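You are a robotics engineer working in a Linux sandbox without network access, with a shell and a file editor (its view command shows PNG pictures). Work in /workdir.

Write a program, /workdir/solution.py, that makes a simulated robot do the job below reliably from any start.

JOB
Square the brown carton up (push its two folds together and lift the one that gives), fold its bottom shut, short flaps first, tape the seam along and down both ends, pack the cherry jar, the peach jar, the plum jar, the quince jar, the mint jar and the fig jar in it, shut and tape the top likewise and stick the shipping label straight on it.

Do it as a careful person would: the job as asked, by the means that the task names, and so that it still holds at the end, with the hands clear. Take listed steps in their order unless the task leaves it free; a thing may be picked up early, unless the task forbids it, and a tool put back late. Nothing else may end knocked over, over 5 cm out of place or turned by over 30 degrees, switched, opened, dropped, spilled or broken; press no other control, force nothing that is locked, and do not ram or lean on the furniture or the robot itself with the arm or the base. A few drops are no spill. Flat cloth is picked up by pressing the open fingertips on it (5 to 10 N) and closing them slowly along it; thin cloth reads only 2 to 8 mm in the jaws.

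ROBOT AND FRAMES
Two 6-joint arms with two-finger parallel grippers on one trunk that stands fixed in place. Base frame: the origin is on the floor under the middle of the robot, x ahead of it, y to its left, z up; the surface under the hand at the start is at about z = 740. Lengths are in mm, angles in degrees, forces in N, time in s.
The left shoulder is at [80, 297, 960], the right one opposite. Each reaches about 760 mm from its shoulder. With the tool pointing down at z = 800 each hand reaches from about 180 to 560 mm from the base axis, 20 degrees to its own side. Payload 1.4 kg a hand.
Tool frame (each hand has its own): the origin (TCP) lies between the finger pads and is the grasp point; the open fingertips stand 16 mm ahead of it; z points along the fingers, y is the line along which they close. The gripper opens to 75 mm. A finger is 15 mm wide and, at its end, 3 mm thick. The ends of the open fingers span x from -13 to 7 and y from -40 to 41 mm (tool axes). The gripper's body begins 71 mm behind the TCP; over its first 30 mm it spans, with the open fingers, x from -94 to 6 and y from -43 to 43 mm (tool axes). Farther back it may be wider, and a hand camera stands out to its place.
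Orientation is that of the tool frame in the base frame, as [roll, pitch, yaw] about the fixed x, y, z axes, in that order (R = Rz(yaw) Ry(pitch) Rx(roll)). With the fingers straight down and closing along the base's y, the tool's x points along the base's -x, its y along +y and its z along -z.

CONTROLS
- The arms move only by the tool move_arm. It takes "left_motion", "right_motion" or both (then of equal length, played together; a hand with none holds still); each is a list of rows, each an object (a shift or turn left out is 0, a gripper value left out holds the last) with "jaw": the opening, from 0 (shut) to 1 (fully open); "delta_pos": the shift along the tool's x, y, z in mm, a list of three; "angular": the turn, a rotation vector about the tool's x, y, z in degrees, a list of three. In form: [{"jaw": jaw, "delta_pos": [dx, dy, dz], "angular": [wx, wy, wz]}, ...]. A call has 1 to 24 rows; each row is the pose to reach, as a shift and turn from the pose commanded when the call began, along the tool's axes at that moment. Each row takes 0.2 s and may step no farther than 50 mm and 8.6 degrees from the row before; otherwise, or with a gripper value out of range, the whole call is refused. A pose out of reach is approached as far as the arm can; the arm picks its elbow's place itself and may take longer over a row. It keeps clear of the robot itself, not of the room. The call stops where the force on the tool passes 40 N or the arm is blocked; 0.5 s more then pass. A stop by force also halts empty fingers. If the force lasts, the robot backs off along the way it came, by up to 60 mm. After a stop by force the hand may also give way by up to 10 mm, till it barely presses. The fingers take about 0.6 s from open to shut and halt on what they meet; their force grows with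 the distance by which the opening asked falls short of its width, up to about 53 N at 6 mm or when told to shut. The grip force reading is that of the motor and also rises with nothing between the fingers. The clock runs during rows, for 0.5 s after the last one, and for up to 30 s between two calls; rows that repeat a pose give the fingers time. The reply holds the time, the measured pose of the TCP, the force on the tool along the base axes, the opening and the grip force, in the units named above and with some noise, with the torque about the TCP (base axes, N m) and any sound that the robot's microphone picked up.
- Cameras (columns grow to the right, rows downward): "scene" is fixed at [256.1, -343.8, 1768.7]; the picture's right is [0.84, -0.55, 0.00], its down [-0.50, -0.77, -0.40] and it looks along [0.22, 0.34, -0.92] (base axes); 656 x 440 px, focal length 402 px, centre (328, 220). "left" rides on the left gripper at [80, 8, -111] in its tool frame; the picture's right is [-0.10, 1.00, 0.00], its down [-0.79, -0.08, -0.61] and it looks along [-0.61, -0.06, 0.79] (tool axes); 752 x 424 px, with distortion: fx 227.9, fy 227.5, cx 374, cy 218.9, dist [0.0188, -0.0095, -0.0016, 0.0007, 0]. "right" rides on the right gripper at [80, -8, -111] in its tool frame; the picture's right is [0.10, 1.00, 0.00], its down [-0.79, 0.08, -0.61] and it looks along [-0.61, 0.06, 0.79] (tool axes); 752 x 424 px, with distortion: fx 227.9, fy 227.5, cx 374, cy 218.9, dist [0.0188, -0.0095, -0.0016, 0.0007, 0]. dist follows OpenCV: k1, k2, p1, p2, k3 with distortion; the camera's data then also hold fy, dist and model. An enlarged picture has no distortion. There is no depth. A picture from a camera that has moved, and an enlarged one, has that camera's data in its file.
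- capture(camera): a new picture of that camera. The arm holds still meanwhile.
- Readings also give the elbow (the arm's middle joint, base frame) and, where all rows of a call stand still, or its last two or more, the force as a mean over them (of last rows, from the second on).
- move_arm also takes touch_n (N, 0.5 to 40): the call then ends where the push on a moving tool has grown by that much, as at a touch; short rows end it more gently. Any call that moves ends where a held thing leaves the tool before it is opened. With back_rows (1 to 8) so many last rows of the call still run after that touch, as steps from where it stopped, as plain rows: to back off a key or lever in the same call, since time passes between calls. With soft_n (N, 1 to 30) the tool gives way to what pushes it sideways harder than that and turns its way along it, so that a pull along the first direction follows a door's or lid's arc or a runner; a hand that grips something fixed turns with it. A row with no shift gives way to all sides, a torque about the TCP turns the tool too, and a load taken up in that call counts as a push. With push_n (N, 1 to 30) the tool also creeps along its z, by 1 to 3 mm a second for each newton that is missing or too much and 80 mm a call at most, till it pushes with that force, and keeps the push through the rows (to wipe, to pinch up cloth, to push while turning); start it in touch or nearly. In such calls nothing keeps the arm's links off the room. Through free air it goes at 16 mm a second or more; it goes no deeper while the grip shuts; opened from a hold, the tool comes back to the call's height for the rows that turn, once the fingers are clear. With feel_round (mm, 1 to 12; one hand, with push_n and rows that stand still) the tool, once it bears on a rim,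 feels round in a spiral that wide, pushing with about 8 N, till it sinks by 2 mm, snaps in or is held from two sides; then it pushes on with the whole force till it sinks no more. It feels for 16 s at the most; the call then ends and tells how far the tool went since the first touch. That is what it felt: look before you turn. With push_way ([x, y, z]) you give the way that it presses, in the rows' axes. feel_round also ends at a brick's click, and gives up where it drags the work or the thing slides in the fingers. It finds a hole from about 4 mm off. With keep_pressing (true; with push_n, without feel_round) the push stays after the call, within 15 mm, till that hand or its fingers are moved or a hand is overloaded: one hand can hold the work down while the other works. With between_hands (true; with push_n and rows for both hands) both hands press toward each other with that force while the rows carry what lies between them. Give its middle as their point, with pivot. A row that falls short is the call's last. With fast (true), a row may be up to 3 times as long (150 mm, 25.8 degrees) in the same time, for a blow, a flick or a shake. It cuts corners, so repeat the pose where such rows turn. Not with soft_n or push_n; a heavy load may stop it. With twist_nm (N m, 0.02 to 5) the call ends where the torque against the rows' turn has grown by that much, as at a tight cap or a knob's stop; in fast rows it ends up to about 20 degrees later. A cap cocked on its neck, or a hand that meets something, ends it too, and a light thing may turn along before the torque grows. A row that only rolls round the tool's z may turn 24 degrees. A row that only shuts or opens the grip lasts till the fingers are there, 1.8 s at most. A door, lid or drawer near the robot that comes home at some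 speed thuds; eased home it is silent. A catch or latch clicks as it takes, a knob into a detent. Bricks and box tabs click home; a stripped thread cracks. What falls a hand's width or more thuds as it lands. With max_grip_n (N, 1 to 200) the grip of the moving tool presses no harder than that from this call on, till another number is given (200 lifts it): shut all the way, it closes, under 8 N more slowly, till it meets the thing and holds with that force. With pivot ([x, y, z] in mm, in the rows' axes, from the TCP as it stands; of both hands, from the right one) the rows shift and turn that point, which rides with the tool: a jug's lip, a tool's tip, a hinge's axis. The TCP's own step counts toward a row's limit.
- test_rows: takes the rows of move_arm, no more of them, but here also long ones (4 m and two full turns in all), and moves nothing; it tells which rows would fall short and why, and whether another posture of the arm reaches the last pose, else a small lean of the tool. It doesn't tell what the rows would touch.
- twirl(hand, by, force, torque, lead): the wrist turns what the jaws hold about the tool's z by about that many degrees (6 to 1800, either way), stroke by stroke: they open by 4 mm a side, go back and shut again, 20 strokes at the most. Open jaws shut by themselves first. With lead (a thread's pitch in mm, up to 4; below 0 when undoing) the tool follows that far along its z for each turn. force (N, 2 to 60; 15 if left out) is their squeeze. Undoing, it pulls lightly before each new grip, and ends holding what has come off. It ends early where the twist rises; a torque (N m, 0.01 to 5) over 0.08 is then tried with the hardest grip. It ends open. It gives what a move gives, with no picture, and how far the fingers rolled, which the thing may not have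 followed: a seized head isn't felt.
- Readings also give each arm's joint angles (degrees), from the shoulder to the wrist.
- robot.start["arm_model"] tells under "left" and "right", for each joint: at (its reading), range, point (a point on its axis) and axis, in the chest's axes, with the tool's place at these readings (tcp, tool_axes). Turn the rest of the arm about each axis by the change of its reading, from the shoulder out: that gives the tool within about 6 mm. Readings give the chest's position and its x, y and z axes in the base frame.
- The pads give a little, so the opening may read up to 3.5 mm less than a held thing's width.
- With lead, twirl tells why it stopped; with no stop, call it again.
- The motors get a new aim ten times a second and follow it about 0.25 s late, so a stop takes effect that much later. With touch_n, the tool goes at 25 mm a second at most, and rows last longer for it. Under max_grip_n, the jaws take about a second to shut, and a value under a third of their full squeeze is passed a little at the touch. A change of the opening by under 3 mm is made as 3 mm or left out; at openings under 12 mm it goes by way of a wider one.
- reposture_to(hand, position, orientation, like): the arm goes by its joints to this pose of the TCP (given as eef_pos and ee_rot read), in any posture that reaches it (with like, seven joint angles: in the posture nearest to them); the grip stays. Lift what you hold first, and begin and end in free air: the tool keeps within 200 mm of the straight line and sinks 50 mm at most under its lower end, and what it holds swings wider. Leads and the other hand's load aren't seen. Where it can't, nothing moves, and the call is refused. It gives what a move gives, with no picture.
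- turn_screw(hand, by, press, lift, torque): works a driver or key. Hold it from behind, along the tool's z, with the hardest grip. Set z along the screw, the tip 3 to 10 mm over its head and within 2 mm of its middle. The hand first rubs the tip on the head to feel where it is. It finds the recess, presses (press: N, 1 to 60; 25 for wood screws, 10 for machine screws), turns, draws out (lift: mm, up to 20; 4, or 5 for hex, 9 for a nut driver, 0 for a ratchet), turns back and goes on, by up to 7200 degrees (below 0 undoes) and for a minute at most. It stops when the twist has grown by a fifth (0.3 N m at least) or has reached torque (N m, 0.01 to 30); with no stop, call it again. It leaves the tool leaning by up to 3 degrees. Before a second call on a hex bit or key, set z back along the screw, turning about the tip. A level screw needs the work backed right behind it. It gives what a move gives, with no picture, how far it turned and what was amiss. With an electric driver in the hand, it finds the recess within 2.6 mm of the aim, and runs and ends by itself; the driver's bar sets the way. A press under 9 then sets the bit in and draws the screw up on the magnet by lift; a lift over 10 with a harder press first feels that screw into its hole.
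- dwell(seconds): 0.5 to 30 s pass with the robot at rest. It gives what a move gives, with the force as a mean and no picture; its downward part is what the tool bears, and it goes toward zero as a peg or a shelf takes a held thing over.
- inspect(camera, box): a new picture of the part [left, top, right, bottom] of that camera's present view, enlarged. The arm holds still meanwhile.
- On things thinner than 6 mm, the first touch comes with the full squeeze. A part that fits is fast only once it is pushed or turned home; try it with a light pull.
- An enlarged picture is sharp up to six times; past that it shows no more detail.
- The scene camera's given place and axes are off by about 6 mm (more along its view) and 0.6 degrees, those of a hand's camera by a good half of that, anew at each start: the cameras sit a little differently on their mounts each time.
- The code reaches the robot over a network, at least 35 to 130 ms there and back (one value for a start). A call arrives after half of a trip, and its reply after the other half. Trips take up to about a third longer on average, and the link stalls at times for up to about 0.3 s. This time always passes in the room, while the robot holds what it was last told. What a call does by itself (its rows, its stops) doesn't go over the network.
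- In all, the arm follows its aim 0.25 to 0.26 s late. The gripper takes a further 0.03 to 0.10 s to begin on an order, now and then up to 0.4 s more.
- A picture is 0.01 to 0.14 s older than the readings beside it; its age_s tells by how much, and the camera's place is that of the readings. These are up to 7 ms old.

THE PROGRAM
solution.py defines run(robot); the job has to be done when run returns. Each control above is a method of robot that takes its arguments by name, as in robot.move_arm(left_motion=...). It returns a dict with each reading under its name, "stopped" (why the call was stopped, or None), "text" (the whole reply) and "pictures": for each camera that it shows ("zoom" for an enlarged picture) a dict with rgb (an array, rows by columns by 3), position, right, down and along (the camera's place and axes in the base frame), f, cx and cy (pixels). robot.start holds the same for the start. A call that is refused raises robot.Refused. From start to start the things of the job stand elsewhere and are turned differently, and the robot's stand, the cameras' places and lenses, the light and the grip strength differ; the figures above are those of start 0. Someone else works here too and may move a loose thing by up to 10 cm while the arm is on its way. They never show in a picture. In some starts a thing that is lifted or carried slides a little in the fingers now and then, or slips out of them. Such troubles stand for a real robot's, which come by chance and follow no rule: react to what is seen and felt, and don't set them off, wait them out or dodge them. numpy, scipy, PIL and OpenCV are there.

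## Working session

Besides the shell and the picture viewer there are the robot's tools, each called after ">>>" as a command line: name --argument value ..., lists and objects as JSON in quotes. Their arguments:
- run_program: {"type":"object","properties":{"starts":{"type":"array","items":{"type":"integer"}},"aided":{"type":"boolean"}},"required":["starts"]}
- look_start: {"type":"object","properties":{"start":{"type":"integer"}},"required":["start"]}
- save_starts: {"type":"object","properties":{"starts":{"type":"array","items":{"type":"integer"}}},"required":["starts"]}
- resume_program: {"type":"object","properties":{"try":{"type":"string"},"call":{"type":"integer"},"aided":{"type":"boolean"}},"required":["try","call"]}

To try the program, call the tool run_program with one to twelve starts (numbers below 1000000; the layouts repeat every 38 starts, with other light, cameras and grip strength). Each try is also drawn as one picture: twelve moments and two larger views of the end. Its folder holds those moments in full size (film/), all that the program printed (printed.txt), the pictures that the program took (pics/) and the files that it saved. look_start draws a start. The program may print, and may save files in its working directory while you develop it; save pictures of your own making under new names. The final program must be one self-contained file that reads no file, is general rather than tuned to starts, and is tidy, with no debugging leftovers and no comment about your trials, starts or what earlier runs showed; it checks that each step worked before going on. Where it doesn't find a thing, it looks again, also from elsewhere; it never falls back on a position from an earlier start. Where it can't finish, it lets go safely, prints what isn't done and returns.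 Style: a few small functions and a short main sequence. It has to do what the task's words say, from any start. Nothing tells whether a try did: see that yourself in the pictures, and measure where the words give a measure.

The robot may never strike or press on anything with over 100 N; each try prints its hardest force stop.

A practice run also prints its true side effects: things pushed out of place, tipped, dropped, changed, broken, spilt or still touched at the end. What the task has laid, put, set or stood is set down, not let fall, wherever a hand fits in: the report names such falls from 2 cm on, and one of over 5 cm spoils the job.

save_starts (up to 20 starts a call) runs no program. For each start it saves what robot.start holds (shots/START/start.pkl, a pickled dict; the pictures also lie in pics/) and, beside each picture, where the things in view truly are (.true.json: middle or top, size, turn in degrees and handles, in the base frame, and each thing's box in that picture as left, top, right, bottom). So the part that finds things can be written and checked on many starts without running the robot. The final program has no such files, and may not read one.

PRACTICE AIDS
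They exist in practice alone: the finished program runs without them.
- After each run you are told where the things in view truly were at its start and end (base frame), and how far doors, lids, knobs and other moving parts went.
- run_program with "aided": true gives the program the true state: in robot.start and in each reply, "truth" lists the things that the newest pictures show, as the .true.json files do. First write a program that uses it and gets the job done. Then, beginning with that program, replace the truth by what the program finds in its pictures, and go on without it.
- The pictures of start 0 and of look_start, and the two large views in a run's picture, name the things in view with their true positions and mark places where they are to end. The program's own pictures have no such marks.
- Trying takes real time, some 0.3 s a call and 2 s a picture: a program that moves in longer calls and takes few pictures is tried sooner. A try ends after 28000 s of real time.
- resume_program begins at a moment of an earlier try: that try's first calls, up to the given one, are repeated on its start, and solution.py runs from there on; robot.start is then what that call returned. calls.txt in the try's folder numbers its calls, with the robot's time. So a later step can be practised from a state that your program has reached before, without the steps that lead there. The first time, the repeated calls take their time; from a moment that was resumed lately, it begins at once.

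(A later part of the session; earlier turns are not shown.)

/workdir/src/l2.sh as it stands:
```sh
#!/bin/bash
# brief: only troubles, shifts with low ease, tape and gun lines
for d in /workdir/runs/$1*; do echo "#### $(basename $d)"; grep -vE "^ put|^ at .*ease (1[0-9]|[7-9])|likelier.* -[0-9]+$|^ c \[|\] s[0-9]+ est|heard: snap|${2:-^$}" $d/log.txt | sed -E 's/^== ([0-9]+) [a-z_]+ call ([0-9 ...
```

```bash
cd /workdir/src; ./l2.sh 093 | cut -c1-260 | head -250
```

```text
#### 093_start1
=0@0 =1@47 =2@103  gun in hand [-20 0 0 26] 0.0 rest pitch 0.2 [-124 -30 29]
=3@115  shift ['left', 'right'] to [510 60] 0 ease 17
=4@184  shift ['left'] to [465 0] -90 ease 13
=5@226  shift ['left'] to [480 -20] -38 ease 4
 shift ['left'] to [480 -20] -38 ease 3
 shift ['left'] to [480 -20] -38 ease 4
TROUBLE 1 there is no room to work on the carton bring:1350 < fold_bottom_longs:1628
 [271] | l [278 228 1068] off [-2 -1 -1] P[-1 -0 1] w0.0 | r [282 -231 1068] off [3 -2 0] P[-1 -1 2] w0.0
 [272] tr1 est [472 -34 -36 88 -20 83 0 83] sup [0.84, 0.83, 0.87] true [470 -36 861] az -38 up -1.00 bbf:-9 bw:92 lbf:82 rbf:83 rw:88
 shift ['left'] to [480 -20] -38 ease 4
 shift ['left'] to [480 -20] -38 ease 4
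 shift ['left'] to [480 -20] -38 ease 3
TROUBLE 2 there is no room to work on the carton bring:1350 < fold_bottom_longs:1628
 [325] | l [277 228 1068] off [-2 -0 0] P[-1 -0 0] w0.0 | r [282 -231 1068] off [2 -2 -0] P[0 -0 0] w0.0
 [326] tr2 est [473 -30 -38 89 -20 83 0 83] sup [0.82, 0.8, 0.85] true [470 -33 861] az -40 up -1.00 bbf:-9 bw:91 lbf:81 rbf:83 rw:89
 shift ['left'] to [480 -20] -38 ease 4
 shift ['left'] to [480 -20] -38 ease 4
 shift ['left'] to [480 -20] -38 ease 3
TROUBLE 3 there is no room to work on the carton bring:1350 < fold_bottom_longs:1628
TROUBLE 4 there is no room to work on the carton bring:1350 < fold_bottom_longs:1628
TROUBLE 5 there is no room to work on the carton bring:1350 < fold_bottom_longs:1628
FAILED AssertionError() 
#### 093_start10
=0@0 
#### 093_start2
=0@0 =1@47  [63] STOP stopped in row 5 (left hand): the held thing left the tool; the commanded pose is now []
TROUBLE 1 stopped in row 5 (left hand): the held thing left check:323 < travel:930 < put:1128 < store_jar:1165 < clear_jars:1179
 [65] | l [604 256 854] off [-0 -0 -0] P[0 -0 -2] w0.0 | r [282 -226 1071] off [-0 -0 -0] P[-0 -0 -0] w0.0
 [66] tr1 est [414 -57 -11 178 0 0 0 0] sup [] lw:2
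 truth {'cherry': [468.0, 228.0, 770.0], 'peach': [413.0, 545.0, 770.0], 'plum': [492.0, 316.0, 770.0], 'quince': [631.0, 234.0, 770.0], 'mint': [663.0, 349.0, 770.0], 'fig': [488.0, 471.0, 770.0], 'l
TROUBLE 2 the jar is not in the fingers take:1104 < clear_jars:1178
 [110] | l [482 466 781] off [1 0 -2] P[0 0 -1] w0.0 | r [281 -230 1069] off [1 -1 1] P[1 -0 -1] w0.0
 [111] tr2 est [415 -57 -11 178 0 0 0 0] sup [0.96] bw:178 rw:2
 truth {'cherry': [413.0, 456.0, 770.0], 'peach': [413.0, 545.0, 770.0], 'plum': [492.0, 316.0, 770.0], 'quince': [353.0, 589.0, 770.0], 'mint': [341.0, 516.0, 770.0], 'fig': [504.0, 438.0, 765.0], 'l
TROUBLE 3 the jar is not in the fingers take:1104 < clear_jars:1178
=2@146 =3@158 =4@227 =5@269 =6@306 =7@362 TROUBLE 4 the carton was not found see_carton:1067 < tip_over:1378 < turn_over:1384
TROUBLE 5 the carton was not found see_carton:1067
TROUBLE 6 no hand can move the carton plan_shift:1330 < tip_over:1368 < turn_over:1384
TROUBLE 7 the carton was not found see_carton:1067
TROUBLE 8 the carton was not found see_carton:1067
FAILED AssertionError() 
#### 093_start20
=0@0 =1@47  [94] STOP stopped in row 17 (left hand): the force on the tool passed its limit at 48 N (the re []
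TROUBLE 1 stopped in row 17 (left hand): the force on the to check:323 < travel:930 < put:1128 < store_jar:1165 < clear_jars:1179
 [96] | l [354 487 842] off [-0 -0 -0] P[0 -0 -3] w48.8 | r [283 -225 1073] off [-0 -0 -0] P[0 -0 0] w0.0
 [97] tr1 est [326 15 -2 178 0 0 0 0] sup [] bw:178 lw:2
 [102] STOP stopped in row 4 (left hand): the force on the tool passed its limit at 59 N (the rea []
TROUBLE 2 stopped in row 4 (left hand): the force on the too check:323 < travel:930 < put:1128 < store_jar:1165 < let_go:1870
 [104] | l [355 484 842] off [-0 -0 -0] P[0 -0 -3] w48.8 | r [261 -246 1111] off [-0 -0 -0] P[0 -0 -0] w0.0
 [105] tr2 est [326 15 -2 178 0 0 0 0] sup [] lw:2
 [110] STOP stopped in row 4 (left hand): the force on the tool passed its limit at 58 N (the rea []
TROUBLE 3 stopped in row 4 (left hand): the force on the too check:323 < travel:930 < put:1128 < store_jar:1165 < let_go:1870
TROUBLE 4 stopped in row 4 (left hand): the force on the too check:323 < travel:930 < put:1128 < store_jar:1165 < let_go:1870
TROUBLE 5 stopped in row 4 (left hand): the force on the too check:323 < travel:930 < put:1128 < store_jar:1165 < let_go:1870
FAILED AssertionError() 
#### 093_start31
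=0@0 =1@47 =2@97  [103] STOP stopped in row 18 (right hand): the arm was blocked; the commanded pose is now the me []
TROUBLE 1 stopped in row 18 (right hand): the arm was blocke check:323 < travel:930 < put:1128 < park_gun:1210
 [105] | l [356 472 855] off [-0 -0 -0] P[0 -0 0] w68.0 | r [421 -363 914] off [-0 -0 -0] P[-1 1 -4] w21.7
 [106] tr1 est [529 -34 10 178 0 0 0 0] sup [0.7] bw:178 
 gun in hand [-20.3 -1.5 -1.7 10.8] 0.28 rest pitch 10.6 [-137 -19 23]
 gun in hand [-9.2 0.4 0.3 15.4] 0.2 rest pitch -0.2 [-135 -34 30]
=3@136  at [530 -34 10] ease 6
 [142] STOP stopped in row 3 (left hand): the force on the tool passed its limit at 43 N (the rea []
TROUBLE 2 stopped in row 3 (left hand): the force on the too check:323 < hook_flap:1451 < square_up:1534
 [144] | l [562 -49 824] off [-0 -0 -0] P[2 -9 -26] w0.0 | r [423 -129 808] off [-0 -0 -0] P[0 0 -0] w55.9
 [145] tr2 est [530 -34 10 178 0 0 0 0] sup [0.77, 0.81, 0.79] bw:178 lw:2
 [150] STOP stopped in row 17 (left hand): the arm was blocked; the commanded pose is now the mea []
TROUBLE 3 stopped in row 17 (left hand): the arm was blocked check:323 < travel:930 < rest:937 < see_carton:1058
TROUBLE 4 the flap is not in the fingers check_flap_held:1475 < open_tube:1491 < square_up:1534
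TROUBLE 5 stopped in row 17 (left hand): the arm was blocked check:323 < travel:930 < rest:937 < see_carton:1058
TROUBLE 6 stopped in row 1 (right hand): the force on the to check:323 < touch_down:336 < skim:1437 < hook_flap:1452 < square_up:1534
FAILED AssertionError() 
#### 093_start4
=0@0 =1@47 TROUBLE 1 the jar is not in the fingers take:1104 < clear_jars:1178
 [83] | l [538 244 779] off [3 2 -4] P[0 0 0] w0.0 | r [283 -228 1073] off [4 1 5] P[1 2 -2] w0.0
 [84] tr1 est [475 -13 35 178 0 0 0 0] sup [] bw:178 lw:2
 truth {'cherry': [490.0, 330.0, 770.0], 'peach': [564.0, 165.0, 770.0], 'plum': [411.0, 541.0, 770.0], 'quince': [385.0, 285.0, 770.0], 'mint': [335.0, 528.0, 770.0], 'fig': [458.0, 464.0, 770.0], 'l
=2@114  gun in hand [-21.5 -1.4 -1.4 6.9] 0.08 rest pitch 0.1 [-135 -32 28]
=3@126  shift ['left', 'right'] to [495 -20] 22 ease 20
TROUBLE 2 the flap is not in the fingers check_flap_held:1475 < open_tube:1491 < square_up:1534
 [168] | l [513 -9 796] off [1 -1 -2] P[-1 3 3] w0.0 | r [459 -124 780] off [2 3 4] P[1 1 -2] w0.0
 [169] tr2 est [492 -24 23 178 0 0 0 0] sup [0.98, 0.99, 0.95] bw:178 lw:2
=4@231  shift ['left'] to [420 0] -90 ease 17
=5@273  shift ['left'] to [465 -40] -38 ease 11
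=6@310  gun in hand [0.9 -2.5 0.5 -3.6] 0.88 rest pitch 0.6 [-132 -24 37]
 tape [123 -1 32]P7r1 [-99 -0 59]P4r4 [-126 5 -3]P8r1
 gun in hand [1.4 -4.8 1 0.2] 0.88 rest pitch -1.4 [-138 -25 27]
=7@368  shift ['left', 'right'] to [435 40] 0 ease 14
 shift ['left', 'right'] to [435 -60] 0 ease 10
TROUBLE 3 the carton was not found see_carton:1067 < tip_over:1378 < turn_over:1384
TROUBLE 4 the carton was not found see_carton:1067
TROUBLE 5 the carton was not found see_carton:1067
TROUBLE 6 the carton was not found see_carton:1067
TROUBLE 7 the carton was not found see_carton:1067
FAILED AssertionError() 
#### 093_start5
=0@0 TROUBLE 1 not all things were found survey:1028
 [65] | l [276 227 1069] off [-3 -2 1] P[-1 -0 1] w0.0 | r [277 -229 1070] off [-2 -0 2] P[-1 1 -0] w0.0
 [66] tr1 est [507 2 4 178 0 0 0 0] sup [] lw:2 rw:2
=1@117 =2@173  gun in hand [16 0 0 36] 0.0 rest pitch 0.2 [-121 -32 28]
=3@185 =4@239  shift ['left'] to [420 0] -90 ease 19
=5@281  shift ['left'] to [450 -40] -38 ease 13
=6@318  gun in hand [-3.6 -0.7 -0.1 -1.6] 0.88 rest pitch 0.3 [-132 -26 29]
 tape [121 -2 32]P6r2 [-94 -2 59]P6r4 [-129 8 -1]P8r1
 gun in hand [4 0.2 -1.3 3.9] 0.92 rest pitch -2.0 [-127 -30 23]
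=7@376  shift ['left', 'right'] to [435 -20] -7 ease 14
 shift ['left', 'right'] to [435 -20] -7 ease 13
=8@407  shift ['left'] to [435 140] -15 ease 16
 [496] STOP stopped in row 4 (left hand): the held thing left the tool; the commanded pose is now []
TROUBLE 2 stopped in row 4 (left hand): the held thing left check:323 < travel:930 < pack_jar:1777 < pack_jars:1791
 [498] | l [410 529 896] off [-0 -0 -0] P[-0 -0 -1] w0.0 | r [275 -232 1066] off [-0 -0 -0] P[-0 0 -0] w0.0
 [499] tr2 est [437 136 -16 91 0 0 0 0] sup [0.86, 0.82, 0.86] true [439 135 787] az -16 up 1.00 bw:90 lw:90
 truth {'cherry': [517.0, 153.0, 778.0], 'peach': [383.0, 185.0, 778.0], 'plum': [337.0, 542.0, 770.0], 'quince': [449.0, 168.0, 774.0], 'mint': [502.0, 85.0, 778.0], 'fig': [414.0, 576.0, 770.0], 'la
=9@546  shift ['left'] to [405 -100] -82 ease 15
=10@614 TROUBLE 3 no hand can move the carton plan_shift:1330 < bring:1343 < fold_top_longs:1658
TROUBLE 4 no hand can move the carton plan_shift:1330 < bring:1343 < fold_top_longs:1658
TROUBLE 5 no hand can move the carton plan_shift:1330 < bring:1343 < fold_top_longs:1658
TROUBLE 6 no hand can move the carton plan_shift:1330 < bring:1343 < fold_top_longs:1658
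TROUBLE 7 no hand can move the carton plan_shift:1330 < bring:1343 < fold_top_longs:1658
FAILED AssertionError() 
#### 093_start6
=0@0 =1@47 TROUBLE 1 the jar is not in the fingers take:1104 < clear_jars:1178
 [61] | l [308 212 781] off [3 1 -2] P[0 0 -2] w0.0 | r [282 -227 1073] off [3 2 4] P[1 1 -2] w0.0
 [62] tr1 est [375 -45 12 178 0 0 0 0] sup [] bw:178 lw:2
 truth {'cherry': [492.0, 348.0, 770.0], 'peach': [389.0, 236.0, 770.0], 'plum': [452.0, 468.0, 770.0], 'quince': [390.0, 351.0, 770.0], 'mint': [315.0, 304.0, 770.0], 'fig': [395.0, 545.0, 770.0], 'l
=2@92  gun in hand [16 0 0 14] 0.0 rest pitch 5.5 [-135 -23 29]
=3@104  shift ['left', 'right'] to [465 40] 15 ease 17
 [131] STOP stopped in row 1 (right hand): the force on the tool passed its limit at 47 N (the re []
TROUBLE 2 stopped in row 1 (right hand): the force on the to check:323 < touch_down:336 < skim:1437 < hook_flap:1452 < square_up:1534
 [133] | l [482 39 759] off [-0 -0 -0] P[0 -0 -2] w0.0 | r [327 -81 740] off [-0 -0 -0] P[2 1 -2] w56.1
 [134] tr2 est [457 31 12 178 0 0 0 0] sup [0.95, 1.0, 0.99] bw:178 lw:2
 [153] STOP stopped in row 1 (right hand): the force on the tool passed its limit at 46 N (the re []
TROUBLE 3 stopped in row 1 (right hand): the force on the to check:323 < touch_down:336 < skim:1437 < hook_flap:1452 < square_up:1534
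TROUBLE 4 stopped in row 1 (right hand): the force on the to check:323 < touch_down:336 < skim:1437 < hook_flap:1452 < square_up:1534
TROUBLE 5 stopped in row 1 (right hand): the force on the to check:323 < touch_down:336 < skim:1437 < hook_flap:1452 < square_up:1534
TROUBLE 6 stopped in row 1 (right hand): the force on the to check:323 < touch_down:336 < skim:1437 < hook_flap:1452 < square_up:1534
FAILED AssertionError() 
#### 093_start7
=0@0 =1@47  [53] STOP stopped in row 5 (left hand): the held thing left the tool; the commanded pose is now []
TROUBLE 1 stopped in row 5 (left hand): the held thing left check:323 < travel:930 < put:1128 < store_jar:1165 < clear_jars:1179
 [55] | l [542 234 865] off [-0 -0 -0] P[-0 -0 1] w0.0 | r [282 -227 1072] off [-0 -0 -0] P[-0 0 0] w0.0
 [56] tr1 est [434 -3 4 178 0 0 0 0] sup [] lw:2
 truth {'cherry': [330.0, 224.0, 770.0], 'peach': [481.0, 487.0, 770.0], 'plum': [356.0, 324.0, 770.0], 'quince': [528.0, 405.0, 770.0], 'mint': [319.0, 437.0, 770.0], 'fig': [556.0, 216.0, 770.0], 'l
=2@96  gun in hand [7.9 0 -0.1 18.9] 0.24 rest pitch 3.2 [-128 -14 32]
=3@110  shift ['left', 'right'] to [405 60] 30 ease 13
=4@182  shift ['left'] to [390 80] -82 ease 18
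=5@223  shift ['left'] to [450 -40] -38 ease 14
=6@260  gun in hand [-2.1 -2 -0.9 2 ] 0.88 rest pitch -2.9 [-131 -24 23]
 tape [125 -0 35]P7r1 [-91 1 62]P8r4 [-127 7 -2]P8r1
 gun in hand [3.5 2.7 -0.3 -2.7] 0.88 rest pitch -1.4 [-130 -19 28]
=7@310  shift ['left', 'right'] to [405 -20] -7 ease 16
 shift ['left', 'right'] to [390 0] -7 ease 17
 shift ['left', 'right'] to [405 -20] -7 ease 20
 shift ['left', 'right'] to [405 -60] 0 ease 18
TROUBLE 2 the carton does not turn over turn_over:1386
 [371] | l [278 231 1067] off [-1 2 -1] P[-1 1 1] w0.0 | r [276 -229 1068] off [-4 0 -0] P[1 -1 -1] w0.0
 [372] tr2 est [383 -91 11 91 90 90 90 90] sup [0.64, 0.0, 0.81] true [389 -97 788] az 10 up 1.00 btf:56 bw:90 lw:90 
 shift ['left', 'right'] to [405 20] 0 ease 19
 shift ['left', 'right'] to [405 20] 0 ease 19
 shift ['left', 'right'] to [405 20] 0 ease 19
 shift ['left', 'right'] to [405 20] 0 ease 19
TROUBLE 3 the carton does not turn over turn_over:1386
TROUBLE 4 the carton does not turn over turn_over:1386
TROUBLE 5 the carton does not turn over turn_over:1386
TROUBLE 6 the carton does not turn over turn_over:1386
FAILED AssertionError() 
#### 093_start8
=0@0 
```

```bash
cd /workdir/src; cat geo.py arms.py
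```

```text
"""Erects, packs, tapes and labels a carton. Millimetres, degrees and newtons; poses are 4 x 4 matrices in the base frame."""
from contextlib import suppress

import cv2
import numpy as np
from numpy.linalg import inv, norm
from scipy.linalg import block_diag
from scipy.ndimage import gaussian_filter1d
from scipy.optimize import linear_sum_assignment
from scipy.spatial.transform import Rotation

TABLE = 740.0
LEFT, RIGHT = SIDES = ('left', 'right')
BOTH = 'both'
SIGN = {LEFT: 1, RIGHT: -1}
SHOULDER = {side: np.array([60, 300 * k, 960]) for side, k in SIGN.items()}
X, Y, Z = np.eye(3)
DOWN = np.diag([-1.0, 1.0, -1.0])


class Trouble(Exception):
    """A step did not go as meant."""


# ---------------------------------------------------------------- geometry

def vec(*v):
    return np.array(v, float)


def unit(v):
    return np.asarray(v, float) / norm(v, axis=-1, keepdims=True)


def sincos(deg):
    return np.sin(np.radians(deg)), np.cos(np.radians(deg))


def bearing(v):
    return np.degrees(np.arctan2(v[1], v[0]))


def wrapped(deg, period=360):
    return (deg + period / 2) % period - period / 2


def turn(w):
    return cv2.Rodrigues(np.radians(np.asarray(w, float)))[0]


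def rot(axis, deg):
    return turn(unit(axis) * deg)


def rotvec(R):
    return np.degrees(Rotation.from_matrix(R).as_rotvec())


def frame(z, x):
    """Axes with the third along z and the first as near to x as can be."""
    z = unit(z)
    x = unit(x - np.dot(x, z) * z)
    return np.column_stack([x, np.cross(z, x), z])


def pose(p, R=np.eye(3)):
    T = np.eye(4)
    T[:3, :3], T[:3, 3] = R, p
    return T


def placed(x, y, yaw, z=TABLE):
    return pose((x, y, z), rot(Z, yaw))


def held(p, R, spot=(0, 0, 16)):
    """The pose with axes R that brings this spot of the tool (by default its tip) to p."""
    return pose(p - R @ vec(*spot), R)


def touching(p, R):
    """The pose with axes R in which the shut fingertips just touch a level face at p."""
    return raised(held(p, R), 3 * abs(R[2, 1]) + max(-7 * R[2, 0], 11 * R[2, 0]))


def at(T, p):
    return np.asarray(p, float) @ np.swapaxes(T[..., :3, :3], -1, -2) + (T[:3, 3] if T.ndim == 2 else T[..., None, :3, 3])


def raised(T, height):
    return pose(T[:3, 3] + height * Z, T[:3, :3])


def nudged(T, twist):
    return pose(T[:3, 3] + twist[:3], turn(twist[3:]) @ T[:3, :3])


def gap(A, B):
    """The shift and turn that take pose A to pose B."""
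    return np.r_[B[:3, 3] - A[:3, 3], rotvec(B[:3, :3] @ A[:3, :3].T)]


def between(A, B, share):
    return nudged(A, share * gap(A, B))


def grid(*axes):
    return np.stack(np.meshgrid(*axes, indexing='ij'), -1).reshape(-1, len(axes)).astype(float)


# ---------------------------------------------------------------- the arms' build

LIMITS = np.array([[-148, 148], [-88, 118], [2, 175], [-88, 88], [2, 178], [-118, 118]], float)
WRIST, LENS = vec(-44, 0, -166.3), vec(80, 0, -111)
STIFFNESS = vec(5.3, 4.6, 4.6, 0.29, 0.27, 0.18)
FRICTION = vec(0.06, 0.25, 0.15, 0.9, 0.85, 1.0)
BACKLASH = vec(0.16, 0.08, 0.05, 0.45, 0.43, 0.53)
# An arm's hidden faults: joint zeros, sag under gravity, mounting, link lengths, camera mount.
FAULT_MEAN = vec(0, 0, -.4, 0, .2, 0, .04, .07, .6, .35, *[0] * 5, -.5, -.8, 0, 0, 0, 1, 0, 0, 0)
FAULT_SPREAD = vec(.8, .8, 1, 2.2, 1.4, 2.8, .05, .12, .35, .3, 5, 4, 3, .3, .3, 1.6, 1.6, 1.5, 3.4, 2.6, 3.6, .35, .3, .3)


def chain(side, q):
    """Joint places, joint axes and the tool's pose at the six joint angles q."""
    s = SIGN[side]
    places = [vec(x, 300 * s, z) for x, z in ((60, 919), (80, 960), (80, 1224), (325, 1284), (325, 1210), (325, 1175))]
    T, P, A = np.eye(4), [], []
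    for p, a, deg in zip(places, (-s * Z, Y, Y, Y, s * X, s * Z), q - vec(0, 0, 90, 90, 90, 0)):
        P.append(at(T, p))
        A.append(T[:3, :3] @ a)
        T = T @ held(p, turn(a * deg), p)
    return np.array(P), np.array(A), T @ pose((281, 300 * s, 1043.7), DOWN)


def joints(side, T):
    """The joint angles that put the tool at T (one pose or many); the elbow's passes its end where T is too far."""
    s, R, upper, fore = SIGN[side], T[..., :3, :3], 264, np.hypot(245, 60)
    w = T[..., :3, 3] + R @ WRIST - SHOULDER[side]
    swing = np.arctan2(w[..., 1], w[..., 0])
    c, n = np.cos(swing), np.sin(swing)
    z, x, w = [(c * v[..., 0] + n * v[..., 1], c * v[..., 1] - n * v[..., 0], v[..., 2]) for v in (R[..., 2], R[..., 0], w)]
    pitch, lean = np.arctan2(-z[0], -z[2]), np.arcsin(np.clip(z[1], -1, 1))
    c, n = np.cos(pitch), np.sin(pitch)
    out, up = w[0] + 74 * n - 20, w[2] + 74 * c
    stretch = (out ** 2 + up ** 2 - upper ** 2 - fore ** 2) / (2 * upper * fore)
    bend = np.arccos(np.clip(stretch, -1, 0.997))
    shoulder = np.arctan2(out, up) - np.arctan2(fore * np.sin(bend), upper + fore * np.cos(bend))
    elbow = bend + np.arctan2(60, 245)
    roll = np.arctan2(-np.sin(lean) * (n * x[0] + c * x[2]) - np.cos(lean) * x[1], n * x[2] - c * x[0])
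    wrist = wrapped(pitch - shoulder - elbow + np.pi, 2 * np.pi)
    return np.degrees(np.stack([-s * swing, shoulder, elbow - np.maximum(stretch - 0.997, 0), wrist, np.pi / 2 + s * lean, s * roll], -1))


def margin(side, T):
    """About how many degrees the arm has to spare at T, before a joint's end, full stretch or the trunk."""
    q = joints(side, T)
    ends = np.minimum(q - LIMITS[:, 0], LIMITS[:, 1] - q).min(-1)
    parts = at(T, [WRIST, LENS + (25, 0, 0)])
    trunk = np.maximum(parts[..., 0] - (185, 150), parts[..., 2] - (975, 945)).min(-1)
    return np.minimum(np.minimum(ends, (q[..., 2] - 28) / 1.5), trunk / 3)


def faults(side, q):
    """How each fault shifts and turns the tool (6 x 24); the first six are the joints' own turns."""
    P, A, T = chain(side, q)

    def spin(axis, centre):
        return np.r_[np.radians(np.cross(axis, T[:3, 3] - centre)), axis]

    def slide(axis):
        return np.r_[axis, 0, 0, 0]

    masses = [(1.45, (P[1] + P[2]) / 2), (1.0, (P[2] + P[3]) / 2), (0.45, 0.3 * P[3] + 0.7 * P[4]), (0.4, P[5]), (0.7, at(T, (-35, 0, -90)))]
    turns = [spin(a, c) for a, c in zip(A, P)]
    sags = [turns[j] * sum(A[j] @ np.cross(c - P[j], -0.00981 * m * Z) for m, c in masses[j - 1:]) for j in (1, 2, 3, 4)]
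    mounting = [slide(a) for a in (X, Y, Z)] + [spin(a, P[0]) for a in (X, Y)]
    lengths = [slide(unit(P[j + 1] - P[j])) for j in (1, 2, 3)]
    camera = [slide(a) for a in T[:3, :3].T] + [spin(a, at(T, LENS)) for a in T[:3, :3].T]
    return np.array(turns + sags + mounting + lengths + camera).T


def gaze(target, azimuth, dip, spin=0, distance=380):
    """The tool's pose from which its camera sees the target clear of the fingers, looking along azimuth and down by dip."""
    R = rot(Z, azimuth) @ rot(Y, dip - 90) @ DOWN @ rot(Z, spin)
    return held(target - distance * R[:, 2], R @ rot(Y, 15), LENS)


# ---------------------------------------------------------------- moving the arms

class Arm:
    """One arm: what it was last told, what it bears, and how its true pose differs from its readings."""

    def __init__(self, side, reply):
        self.side, self.fault, self.jaw, self.fingers = side, FAULT_MEAN, 75.0, pose((0, 1.8 * SIGN[side], -1))
        self.unload()
        self.read(reply)
        self.told = self.reading
        self.relax()

    def unload(self):
        self.thing, self.grip, self.load = None, None, np.zeros((0, 3))
        self.spot, self.weight, self.centre = vec(0, 0, 12), 0.0, np.zeros(3)

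    def read(self, reply):
        s = self.side
        self.reading = pose(reply[s + '_eef_pos'], Rotation.from_euler('xyz', reply[s + '_ee_rot'], degrees=True).as_matrix())
        self.angles, self.width = np.delete(reply[s + '_joint angles'], 2), reply[s + '_grip_width']

    def relax(self):
        self.goal, self.q, self.drift, self.push = self.true(), self.angles, np.zeros(6), np.zeros(3)

    def learn(self, fault):
        self.goal = nudged(self.goal, faults(self.side, self.angles)[:, :18] @ (fault - self.fault)[:18])
        self.fault = fault

    def lag(self):
        return joints(self.side, self.told) - self.angles

    def slack(self):
        return -BACKLASH * np.clip(self.lag() / FRICTION, -1, 1)

    def true(self):
        F = faults(self.side, self.angles)
        return nudged(self.reading, F[:, :18] @ self.fault[:18] + F[:, :6] @ self.slack()) @ self.fingers

    def behind(self):
        """How far the working spot of the tool falls short of its goal."""
        return at(self.goal, self.spot) - at(self.true(), self.spot)

    def give(self, q, spot):
        """Degrees that each joint gives way for a newton at this spot of the tool."""
        P, A, T = chain(self.side, q)
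        return np.cross(A, at(T, spot) - P) / 1000 / STIFFNESS[:, None]

    def sag(self, q):
        return self.weight * self.give(q, self.centre)[:, 2]

    def force(self):
        """The force with which the working spot pushes, from how far the joints give way."""
        doubt = FRICTION + 0.25
        return np.linalg.lstsq(self.give(self.angles, self.spot) / doubt[:, None], (self.lag() - self.sag(self.angles)) / doubt, rcond=None)[0]

    def order(self, T, push):
        """The pose to command so that the tool, coming along its path and pushing, truly gets to T."""
        q = self.q
        for _ in range(2):
            q = joints(self.side, nudged(T @ inv(self.fingers), -faults(self.side, q)[:, :18] @ self.fault[:18]))
        self.drift, self.q = np.clip(self.drift + (q - self.q) / 0.3, -1, 1), q
        q = q + 0.9 * self.drift * (FRICTION + BACKLASH) + self.give(q, self.spot) @ push + self.sag(q)
        return chain(self.side, np.clip(q, np.maximum(LIMITS[:, 0] + 0.5, (-180, -180, 18.2, -180, 0, -180)), LIMITS[:, 1] - 0.5))[2]


class Rig:
    """Both arms, driven by true poses."""

    def __init__(self, robot):
        self.robot, self.heard = robot, ''
        self.arm = {s: Arm(s, robot.start) for s in SIDES}

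    def call(self, name, **args):
        reply = getattr(self.robot, name)(**args)
        self.heard += reply['text'].partition('heard:')[2].partition('\n')[0]
        if 'left_eef_pos' in reply:
            for arm in self.arm.values():
                arm.read(reply)
        return reply

    def goal(self, side):
        return self.arm[side].goal

    def settle(self, side):
        """Makes the commanded pose known again: it is where the hand is."""
        T = self.arm[side].told = self.arm[side].reading
        with suppress(self.robot.Refused):
            self.call('reposture_to', hand=side, position=T[:3, 3].tolist(), orientation=Rotation.from_matrix(T[:3, :3]).as_euler('xyz', degrees=True).tolist())

    def rows(self, paths, pushes, step):
        """Cuts the hands' paths into rows; each holds the hands' goals and the poses to command for them."""
        legs = max(map(len, paths.values()))
        paths = {s: [self.goal(s)] + path + path[-1:] * (legs - len(path)) for s, path in paths.items()}

        def pieces(starts, ends, shift, swing):
            gaps = np.array([gap(starts[s], ends[s]) for s in paths])
            count = int(max(norm(gaps[:, :3], axis=1).max() / shift, norm(gaps[:, 3:], axis=1).max() / swing) - 1e-6) + 1
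            return [(k / count, {s: between(starts[s], ends[s], k / count) for s in paths}) for k in range(1, count + 1)]

        last, rows = {s: self.arm[s].told for s in paths}, []
        ramps = {s: np.array([self.arm[s].push @ path[0][:3, :3], pushes[s] @ path[-1][:3, :3]]) for s, path in paths.items()}
        for leg in range(legs):
            for share, goals in pieces({s: p[leg] for s, p in paths.items()}, {s: p[leg + 1] for s, p in paths.items()}, step, np.clip(step / 5, 4, 7.5)):
                share = (leg + share) / legs
                orders = {s: self.arm[s].order(goals[s], goals[s][:3, :3] @ ((1 - share, share) @ ramps[s])) for s in paths}
                rows += [(goals, part) for _, part in pieces(last, orders, 49, 8.4)]
                last = orders
        return rows

    def move(self, paths, step=30.0, jaw=None, push=None, hold=0, **options):
        """Plays the hands' paths together, step mm a row, ending with these jaw openings and pushes."""
        paths = {s: [path] if isinstance(path, np.ndarray) else list(path) for s, path in paths.items()}
        pushes = {s: np.asarray((push or {}).get(s, self.arm[s].push), float) for s in paths}
        for s, width in (jaw or {}).items():
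            self.arm[s].jaw = float(np.clip(width, 0, 75))
        rows = self.rows(paths, pushes, step)
        rows += rows[-1:] * hold
        for first in range(0, len(rows), 24):
            part = rows[first:first + 24]
            motion = {s + '_motion': [{'jaw': self.arm[s].jaw / 75, 'delta_pos': D[:3, 3].tolist(), 'angular': rotvec(D[:3, :3]).tolist()}
                                      for D in (inv(self.arm[s].told) @ orders[s] for _, orders in part)] for s in paths}
            reply = self.call('move_arm', **motion, **options)
            for s in paths:
                self.arm[s].goal, self.arm[s].told, self.arm[s].push = part[-1][0][s], part[-1][1][s], pushes[s]
            self.check(reply, list(paths))

    def check(self, reply, moved):
        """A stop is a trouble, and so is a pose that a hand has stayed well short of."""
        short = [s for s in moved if f'{s} hand out of reach' in reply['text']]
        trouble = reply['stopped'] or any(norm(self.arm[s].behind()) > 15 for s in short) and 'a pose was out of reach'
        for s in SIDES if trouble else moved if short else ():
            self.settle(s)
        if trouble:
            for arm in self.arm.values():
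                arm.relax()
            raise Trouble(trouble)

    def go(self, side, *path, jaw=None, push=None, **options):
        self.move({side: path or [self.goal(side)]}, jaw=None if jaw is None else {side: jaw}, push=None if push is None else {side: push}, **options)

    def press(self, paths, pushes, step=6):
        """Brings the tools into touch, and only then builds up their pushes."""
        self.move(paths, step)
        self.move({s: [self.goal(s)] * 3 for s in pushes}, push=pushes)

    def touch_down(self, side, T, heights):
        """Lowers the tool through these heights over T until something bears it. Returns how far above T that is."""
        for height in heights:
            self.go(side, raised(T, height), step=3)
            if self.arm[side].behind()[2] < -3.5:
                break
        return height - self.arm[side].behind()[2]

    def lift(self, height, *sides):
        """Takes the tools' pushes off, and only then lifts them."""
        self.move({s: [self.goal(s)] * 2 for s in sides}, push=dict.fromkeys(sides, 0 * Z))
        self.move({s: raised(self.goal(s), height) for s in sides}, step=15)

    def grip(self, side, width, **options):
        self.go(side, jaw=width, hold=3, **options)
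        return self.arm[side].width


def sweep(side, A, B, count=None):
    """A way from A to B on which the joints turn evenly."""
    a, b = joints(side, A), joints(side, B)
    count = count or int(max(np.abs(b - a).max() / 6, norm(gap(A, B)[:3]) / 35, norm(gap(A, B)[3:]) / 6.5)) + 1
    return [chain(side, a + (b - a) * k / count)[2] for k in range(1, count)] + [B]
```

```bash
cd /workdir/src; cat room.py plan.py survey.py
```

```text
# ---------------------------------------------------------------- the room

def likeliest(views, thing, shifts, offsets):
    """The state among these shifts that lays the thing's rim best on the views, and how well it does."""
    borne, shown = contrast(views, thing, moves_about(vec(*thing.state[:2], 0), shifts * (1, 1, 0), shifts * Z), offsets)
    score = borne / (shown + shown.max() / 8 + 1)
    return thing.state + shifts[score.argmax()], score.max()


def pinpoint(views, thing):
    """Fits the thing, whose state is nearly right, to the views that show it well. Returns the best support."""
    n, best = len(thing.state), 0.0
    doubt = np.diag(np.r_[thing.spread(), np.zeros(48)] ** 2)
    for view in views:
        x, after, support = refine(view, thing, doubt)
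        if support > 0.5:
            thing.state, doubt = thing.state + x[:n], after
        best = max(best, support)
    return best


def refind(views, thing, wide=False):
    """Fits a known thing anew, where it was, moved off by a hand's width or, if wide, more. Returns its support, or 0 if it is not seen."""
    before, fits = thing.state, []
    for radius, swing, step in ((12, 6, 4), (120, thing.swing, 8), (240, 90, 13))[:2 + wide]:
        thing.state = before + np.r_[search(views, thing, radius, swing, step), np.zeros(len(before) - 3)]
        fits.append((pinpoint(views, thing), thing.state))
        if fits[-1][0] > 0.8:
            break
    support, thing.state = max(fits + [(0.6, before)], key=lambda fit: fit[0])
    return support * (support > 0.6)


def lid_scores(views, spots):
    """How much a pale lid with a golden rim all round seems to lie over each spot."""
    ring, tops = disc(0, 0, 0, 1), np.column_stack([spots, np.full(len(spots), TABLE + LID)])
    borne = shown = 0
    for view in views:
        ray = view.camera()[:3, 3] - tops
        (inner, seen), (rim, also) = [view.sample(view.rgb, tops[:, None] + r * ring) for r in (11, 21)]
        signs = np.clip([(inner[..., 2] - rim[..., 2]) / (inner[..., 2] + rim[..., 2] + 20) / 0.18,
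                         (rim[..., 0] - rim[..., 2]) / (rim.sum(-1) + 20) / 0.1 + 0.9,
                         (inner.min(-1) / (inner.max(-1) + 20) - 0.4) / 0.12], -1, 1).min(0)
        weight = (500 * ray[:, 2] / norm(ray, axis=1) ** 2) ** 2 * (seen & also).all(1)
        borne, shown = borne + weight * (signs.mean(1) - 0.7 * signs.std(1)), shown + weight
    return borne / (shown + 0.5)


class Room:
    """The table and what is known to stand on it."""
    SPOTS = grid(np.arange(150, 850, 5), np.arange(-700, 700, 5))

    def __init__(self):
        self.carton = self.gun = self.gun_home = self.gun_park = self.label = self.board = self.rim = None
        self.jars, self.packed, self.lifted, self.kept = [], [], [], []

    def things(self):
        return [thing for thing in (self.carton, self.gun, self.label, self.board, *self.jars) if thing and thing not in self.lifted]

    def clearance(self, points, but=(), radii=0):
        """How far each set of points, or balls, keeps from all things but these."""
        return np.min([(distance(points, *part) - radii).min(-1) for thing in self.things() if thing not in but for part in thing.solids()], 0)

    def inland(self, points):
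        """How far each point lies inside the table's edge."""
        along = unit(np.roll(self.rim, -1, 0) - self.rim)
        d = points[..., None, :2] - self.rim
        return (along[:, 0] * d[..., 1] - along[:, 1] * d[..., 0]).min(-1)

    def vacant(self, points):
        """How far each point lies inside the table's edge and off what is kept free."""
        return np.min([self.inland(points), *[distance(points, *part) - 12 for part in self.kept]], 0)

    def find_table(self, views):
        samples = [view.sample(view.tints['teal'], np.column_stack([self.SPOTS, np.full(len(self.SPOTS), TABLE)])) for view in views]
        teal, seen = sum((tint > 0) & seen for tint, seen in samples), sum(seen for _, seen in samples)
        top = cv2.morphologyEx(((teal > 0.75 * seen) & (teal > 0)).reshape(140, -1).astype(np.uint8), cv2.MORPH_OPEN, np.ones((5, 5)))
        self.rim = cv2.approxPolyDP(cv2.convexHull(self.SPOTS[top.ravel() > 0].astype('f4')), 5, True)[:, 0].astype(float)

    def find_fixtures(self, views):
        """Looks for those of the gun, the label and the sheet that are not yet found."""
        def found(thing, bounds, steps, offsets):
            thing.state, score = likeliest(views, thing, spread(bounds, steps), offsets)
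            return thing if score > 0.28 and pinpoint(views, thing) > 0.7 else None

        self.board = self.board or found(Board((680, 0, 0)), (220, 300, 40), (14, 20, 5), (12, 25))
        self.label = self.label or found(Label((550, 0, 0)), (290, 640, 60), (13, 13, 15), (7, 14))
        self.gun = self.gun or found(Gun(likeliest(views, Hub((450, 0, 0)), spread((320, 650, 0), (8, 8, 1)), (6, 10))[0]), (8, 8, 180), (4, 4, 2), (5, 9))

    def likeliest_lid(self, views, spots, but=()):
        """The free one of these spots over which the views best show a lid, and how well they do."""
        spots = spots[(self.inland(spots) > 10) & (self.clearance(np.column_stack([spots, np.full(len(spots), TABLE + 5)])[:, None], but) > 15)]
        if not len(spots):
            return None, 0
        spots = spots[lid_scores(views, spots).argmax()] + spread((5, 5), (1, 1))
        scores = lid_scores(views, spots)
        return spots[scores >= scores.max() - 0.1].mean(0), scores.max()

    def find_jars(self, views, count):
        while len(self.jars) < count:
            spot, score = self.likeliest_lid(views, self.SPOTS)
            if score < 0.22:
                break
            self.jars.append(Jar((*spot, 0)))

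    def renew(self, views, thing):
        """Finds a known thing anew; returns whether the views show it."""
        if thing not in self.jars:
            return refind(views, thing)
        for radius, least in ((12, 0.25), (140, 0.4)):
            spot, score = self.likeliest_lid(views, thing.state[:2] + spread((radius, radius), (3, 3)), [thing])
            if score > least:
                thing.state = vec(*spot, thing.state[2])
                return True
        return False


# ---------------------------------------------------------------- keeping clear

def hand_points(width):
    """Points on the skin of a hand with its jaws this wide open, in tool axes: 24 on the fingers, then the rest."""
    finger = np.vstack([np.linspace(FINGER[k], FINGER[k + 4], 3) for k in (1, 3, 5, 7)]) + (0, width / 2, 0)
    return np.vstack([finger, finger * (1, -1, 1), grid((-94, -60, -27, 7), (-44, 0, 44), (-68, -90)), grid((-75, -13), (-32, 32), (-125, -160, -195)), CAMERA])


def forearm(side, T):
    """Points along the middle of the forearm, from the elbow to the wrist."""
    q = joints(side, T)[..., None]
    (s, c), upper, fore = sincos(-SIGN[side] * q[..., 0, :]), sincos(q[..., 1, :]), sincos(q[..., 1, :] + q[..., 2, :] - 13.8)
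    out, up = [264 * a + b * np.linspace(0, 252, 6) for a, b in zip(upper, fore)]
    return np.stack([60 + c * (20 + out), 300 * SIGN[side] + s * (20 + out), 960 + up], -1)


def limb(side, T, width, load=np.zeros((0, 3))):
    """Hand, load and forearm as balls: their centres and radii."""
    hand = at(T, np.vstack([hand_points(width), load]))
    return np.concatenate([hand, forearm(side, T)], -2), np.r_[np.zeros(hand.shape[-2]), [42] * 6]


def apart(one, other):
    """The gap between two limbs."""
    return (norm(one[0][..., None, :] - other[0][..., None, :, :], axis=-1) - one[1][:, None] - other[1]).min((-1, -2))


def merit(ease, enough):
    """Ease counts for nothing past enough, and much where it is scant."""
    return np.minimum(ease, enough) + 8 * np.minimum(ease - 4, 0)


def frames(spots, z=TABLE):
    """The poses of these rows of x, y and yaw."""
    return moves_about(np.zeros(3), spots * (1, 1, 0) + z * Z, spots * Z)


def mirrored(side, target, azimuth, dip, spin, distance):
    """A gaze that is given for the left hand, for either hand."""
    k = SIGN[side]
    return gaze(vec(*target) * (1, k, 1), k * azimuth, dip, k * spin, distance)


REST = {side: mirrored(side, (440, 20, 790), -55, 40, 15, 520) for side in SIDES}
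OTHER = {LEFT: RIGHT, RIGHT: LEFT}


class Cell(Rig):
    """The robot in its room."""

    def __init__(self, robot):
        super().__init__(robot)
        self.room = Room()

    def view(self, side):
        return View(self.arm[side], self.arm[OTHER[side]], self.call('capture', camera=side)['pictures'][side])

    def load(self, side, thing, grip):
        """Notes that the hand holds the thing, with the tool at grip in the thing's frame."""
        arm = self.arm[side]
        arm.thing, arm.grip, arm.load = thing, grip, at(inv(grip), thing.outline())
        arm.weight, arm.centre = thing.weight, at(inv(grip), thing.centre)
        self.room.lifted.append(thing)

    def release(self, side, place, opening):
        """Lets go of what the hand holds, which now stands at this x, y and yaw."""
        arm = self.arm[side]
        arm.thing.state = vec(*place)
        self.room.lifted.remove(arm.thing)
        arm.unload()
        self.grip(side, opening)

    def ease(self, side, poses, but=(), width=0):
        """About how many degrees or double millimetres the arm has to spare at each pose, before its limits, the table or a thing."""
        centres, radii = limb(side, poses, width)
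        return np.minimum(margin(side, poses), np.minimum(self.room.clearance(centres, but, radii), centres[..., 24:, 2].min(-1) - TABLE + 6) / 2)

    def easiest(self, side, options, but=(), width=0, costs=0, enough=15):
        """The index and ease of the best of these options, each of which is some poses that are all needed."""
        eases = self.ease(side, np.array(options), but, width).min(1)
        best = (merit(eases, enough) - costs).argmax()
        return best, eases[best]

    def freedom(self, side, poses, width):
        """How far the arm and its load keep from the table, the things and the other arm at each pose."""
        other = self.arm[OTHER[side]]
        centres, radii = own = limb(side, poses, width, self.arm[side].load)
        gaps = self.room.clearance(centres, (), radii), centres[..., 2].min(-1) - TABLE, apart(own, limb(other.side, other.goal, other.jaw, other.load)) - 25
        return np.min(gaps, 0)

    def travel(self, side, T, jaw=None):
        """Takes the hand to T through free air."""
        A, width = self.goal(side), max(self.arm[side].jaw, jaw or 0)
        if norm(gap(A, T)) < 0.1 and jaw in (None, self.arm[side].jaw):
            return
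        if margin(side, T) < -2:
            raise Trouble(f'the {side} hand cannot reach its work')
        exits, entries = [[[]] + [[B] for B in (raised(E, 40), raised(E, 90), raised(E, 160), E @ pose((0, 0, -70)), sweep(side, E, REST[side], 2)[0])
                                  if margin(side, B) > 3] for E in (A, T)]

        def rated(stops):
            path = np.array([P for a, b in zip([A] + stops, stops + [T]) for P in sweep(side, a, b)])
            room = np.minimum(self.freedom(side, path, width), 6 * margin(side, path) + 10)
            return (np.maximum(28 - room, 0) ** 2).sum() / 20 + len(path), room, path

        ways = [rated([])]
        if ways[0][1].min() < 28:
            ways += [rated(first + middle + last) for first in exits for last in entries for middle in ([], [REST[side]])]
        _, room, path = min(ways, key=lambda way: way[0])
        if room.min() < min(0, room[0], room[-1]) - 3:
            raise Trouble(f'the {side} hand has no free way')
        self.go(side, *path, jaw=jaw, push=(0, 0, 0), step=45)
        if norm(self.arm[side].force()) > 14:
            self.settle(side)
            self.go(side, T)

    def rest(self, *sides):
        for side in sides or SIDES:
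            self.travel(side, REST[side], jaw=None if self.arm[side].thing else 0)

    def look(self, side, target, distance=330):
        """A view of the target from the nearest good place."""
        azimuth = bearing(target - SHOULDER[side])
        ways = grid((-30, 0, 30), (70, 60, 50, 40), (-40, 0, 40), (0, 80))
        options = [[gaze(target, azimuth + aside, dip, spin, distance + more)] for aside, dip, spin, more in ways]
        self.travel(side, options[self.easiest(side, options, costs=np.abs(ways - (0, 70, 0, 0)) @ (0.02, 0.2, 0.02, 0.05))[0]][0])
        return self.view(side)

    def best_place(self, spots, z, needs, body, but, feet, costs=0, width=0, enough=18):
        """Of these places for a thing, the one at which the hands' needs (side, pose in the thing's frame) and its body fit best, and how well."""
        places, pairs, needs = frames(spots, z), [T for side, T in needs if side == BOTH], [need for need in needs if need[0] != BOTH]
        scores = np.min([margin(side, places @ T) for side, T in needs] + [self.room.vacant(at(places, feet)).min(1) / 2], 0)
        costs = costs + 0 * scores
        rank = merit(scores, enough) - costs
        best = (-np.inf, None, None)
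        for part in np.array_split(np.argsort(-rank), len(rank) // 200 + 1):
            if rank[part[0]] <= best[0]:
                break
            F = places[part]
            eases = np.min([scores[part], self.room.clearance(at(F, body), but) / 2, *[self.ease(side, F @ T, but, width) for side, T in needs],
                            *[(apart(limb(LEFT, F @ A, 0), limb(RIGHT, F @ B, 0)) - 35) / 2 for A, B in pairs]], 0)
            merits = merit(eases, enough) - costs[part]
            best = max(best, (merits.max(), spots[part[merits.argmax()]], eases[merits.argmax()]), key=lambda entry: entry[0])
        return best[1:]


# ---------------------------------------------------------------- looking round

CALIBRATION_GAZES = [((430, 20, 750), *way) for way in ((-50, 45, 90, 380), (-20, 45, -30, 380), (-20, 45, -90, 320), (-70, 75, -110, 320),
                                                        (-90, 40, -30, 320), (-60, 25, -60, 380), (-80, 30, 30, 380))]
SIDE_GAZES = [((560, 200, 770), -12, 52, 0, 400), ((520, 420, 770), 12, 52, 0, 400), ((260, 420, 770), 90, 60, 0, 340)]
MORE_GAZES = [((620, 60, 770), -25, 45, 0, 420), ((640, 400, 770), 10, 45, 0, 400), ((400, 540, 770), 45, 52, 0, 380), ((300, 150, 770), -80, 58, 0, 340)]


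def calibrate(cell, view, doubt):
    """Learns the arms' faults from a view of the flat carton. Returns the doubt that is left of both."""
    carton, before, unknown = cell.room.carton, cell.room.carton.state, doubt[0, 0] > 900

    def fit(shift, doubt):
        carton.state = before + np.r_[shift, np.zeros(9)]
        x, after, support = refine(view, carton, doubt, aim_error(view, carton), (14, 10, 6, 4, 3, 2, 2))
        return support * (x @ np.linalg.pinv(doubt, 1e-9) @ x < 60), carton.state + x[:12], x[12:], after

    fits = [fit((0, 0, yaw), doubt) for yaw in ((0, 180) if unknown else (0,))]
    if max(entry[0] for entry in fits) < 0.7:
        carton.state = before
        shift = search([view], carton, 130, 45, 10)
        moved = [fit(shift + (0, 0, yaw), doubt + np.diag(np.r_[50, 50, 10, np.zeros(57)] ** 2)) for yaw in ((0, 180) if unknown else (0,))]
        fits += [entry for entry in moved if entry[0] > 0.8]
    _, carton.state, change, after = max(fits + [(0.75 if unknown else 0.55, before, np.zeros(48), doubt)], key=lambda entry: entry[0])
    for side, part in zip(SIDES, change.reshape(2, 24)):
        cell.arm[side].learn(cell.arm[side].fault + part)
    return after


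def tour(cell, side, gazes):
    for way in gazes:
        cell.go(side, *sweep(side, cell.goal(side), mirrored(side, *way)), step=45)
        yield cell.view(side)
    cell.go(side, *sweep(side, cell.goal(side), REST[side]), step=45)


def survey(cell):
    """Calibrates both arms on the flat carton and finds the things."""
    room = cell.room
    cell.move({side: sweep(side, cell.goal(side), REST[side]) for side in SIDES}, jaw=dict.fromkeys(SIDES, 0), step=45)
    views = [cell.view(side) for side in SIDES]
    room.carton = Carton((420, 30, 0, 178, *[0] * 8))
    room.carton.state[:3] += search(views, room.carton, 200, 90, 14)
    doubt = np.diag(np.r_[50, 50, 10, np.zeros(9), FAULT_SPREAD, FAULT_SPREAD] ** 2)
    for view in views:
        doubt = calibrate(cell, view, doubt)
    close = []
    for side in SIDES:
        for k, view in enumerate(tour(cell, side, CALIBRATION_GAZES + SIDE_GAZES)):
            if k < len(CALIBRATION_GAZES):
                doubt = calibrate(cell, view, doubt)
            (close if k < len(CALIBRATION_GAZES) else views).append(view)
    if doubt[0, 0] > 100:
        raise Trouble('the flat carton was not found')
    room.carton.state[2] = wrapped(room.carton.state[2])
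    room.find_table(views + close)
    for more in ([], MORE_GAZES):
        views += [view for side in SIDES if more for view in tour(cell, side, more)]
        room.find_fixtures(views)
        room.find_jars(views + close, 6)
        if room.gun and room.label and len(room.jars) == 6:
            room.gun_home = Gun(room.gun.state)
            return
    raise Trouble('not all things were found')


def likelier(views, carton, flaps, bend):
    """How much better the views bear out the carton with these flaps at this bend than with them as they are thought to be."""
    def score():
        found = [edges(view, Outline(view, carton, carton.state, 7), 2)[:2] for view in views]
        return sum(hits.sum() - 0.62 * seen.sum() for seen, hits in found)

    before, thought = score(), carton.state.copy()
    carton.state[4:8][list(flaps)] = bend
    after, carton.state = score(), thought
    return after - before


def find_form(views, carton, wide):
    """Finds the carton in the likeliest of the forms that its last handling may have left it in. Returns whether it did."""
    fits = [(0.1, carton.axes, carton.state)]
    for carton.axes, state in [(carton.axes, carton.state), *carton.else_forms]:
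        carton.state = state
        fits.append((refind(views, carton, wide), carton.axes, np.r_[carton.state[:4], state[4:]]))
        if fits[-1][0] > 0.85:
            break
    support, carton.axes, carton.state = max(fits, key=lambda fit: fit[0])
    return support > 0.1


def see_carton(cell):
    """Takes the hands to rest and finds the carton anew from there, else from nearer. Returns the views."""
    carton = cell.room.carton
    cell.rest()
    views = [cell.view(side) for side in SIDES]
    for side in (*SIDES, None):
        if find_form(views, carton, side != LEFT):
            carton.else_forms = []
            return views
        if side:
            views.append(cell.look(side, carton.pose()[:3, 3], 400))
            cell.rest(side)
    raise Trouble('the carton was not found')


def confirm(cell):
    """Makes sure, just before the hands close in, that the carton has not been moved."""
    carton, before = cell.room.carton, cell.room.carton.state
    seen = refind([cell.view(side) for side in SIDES], carton)
    change = carton.state - before
    if seen and (norm(change[:2]) > 12 or abs(change[2]) > 5):
        raise Trouble('the carton was moved')
    carton.state = before
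```

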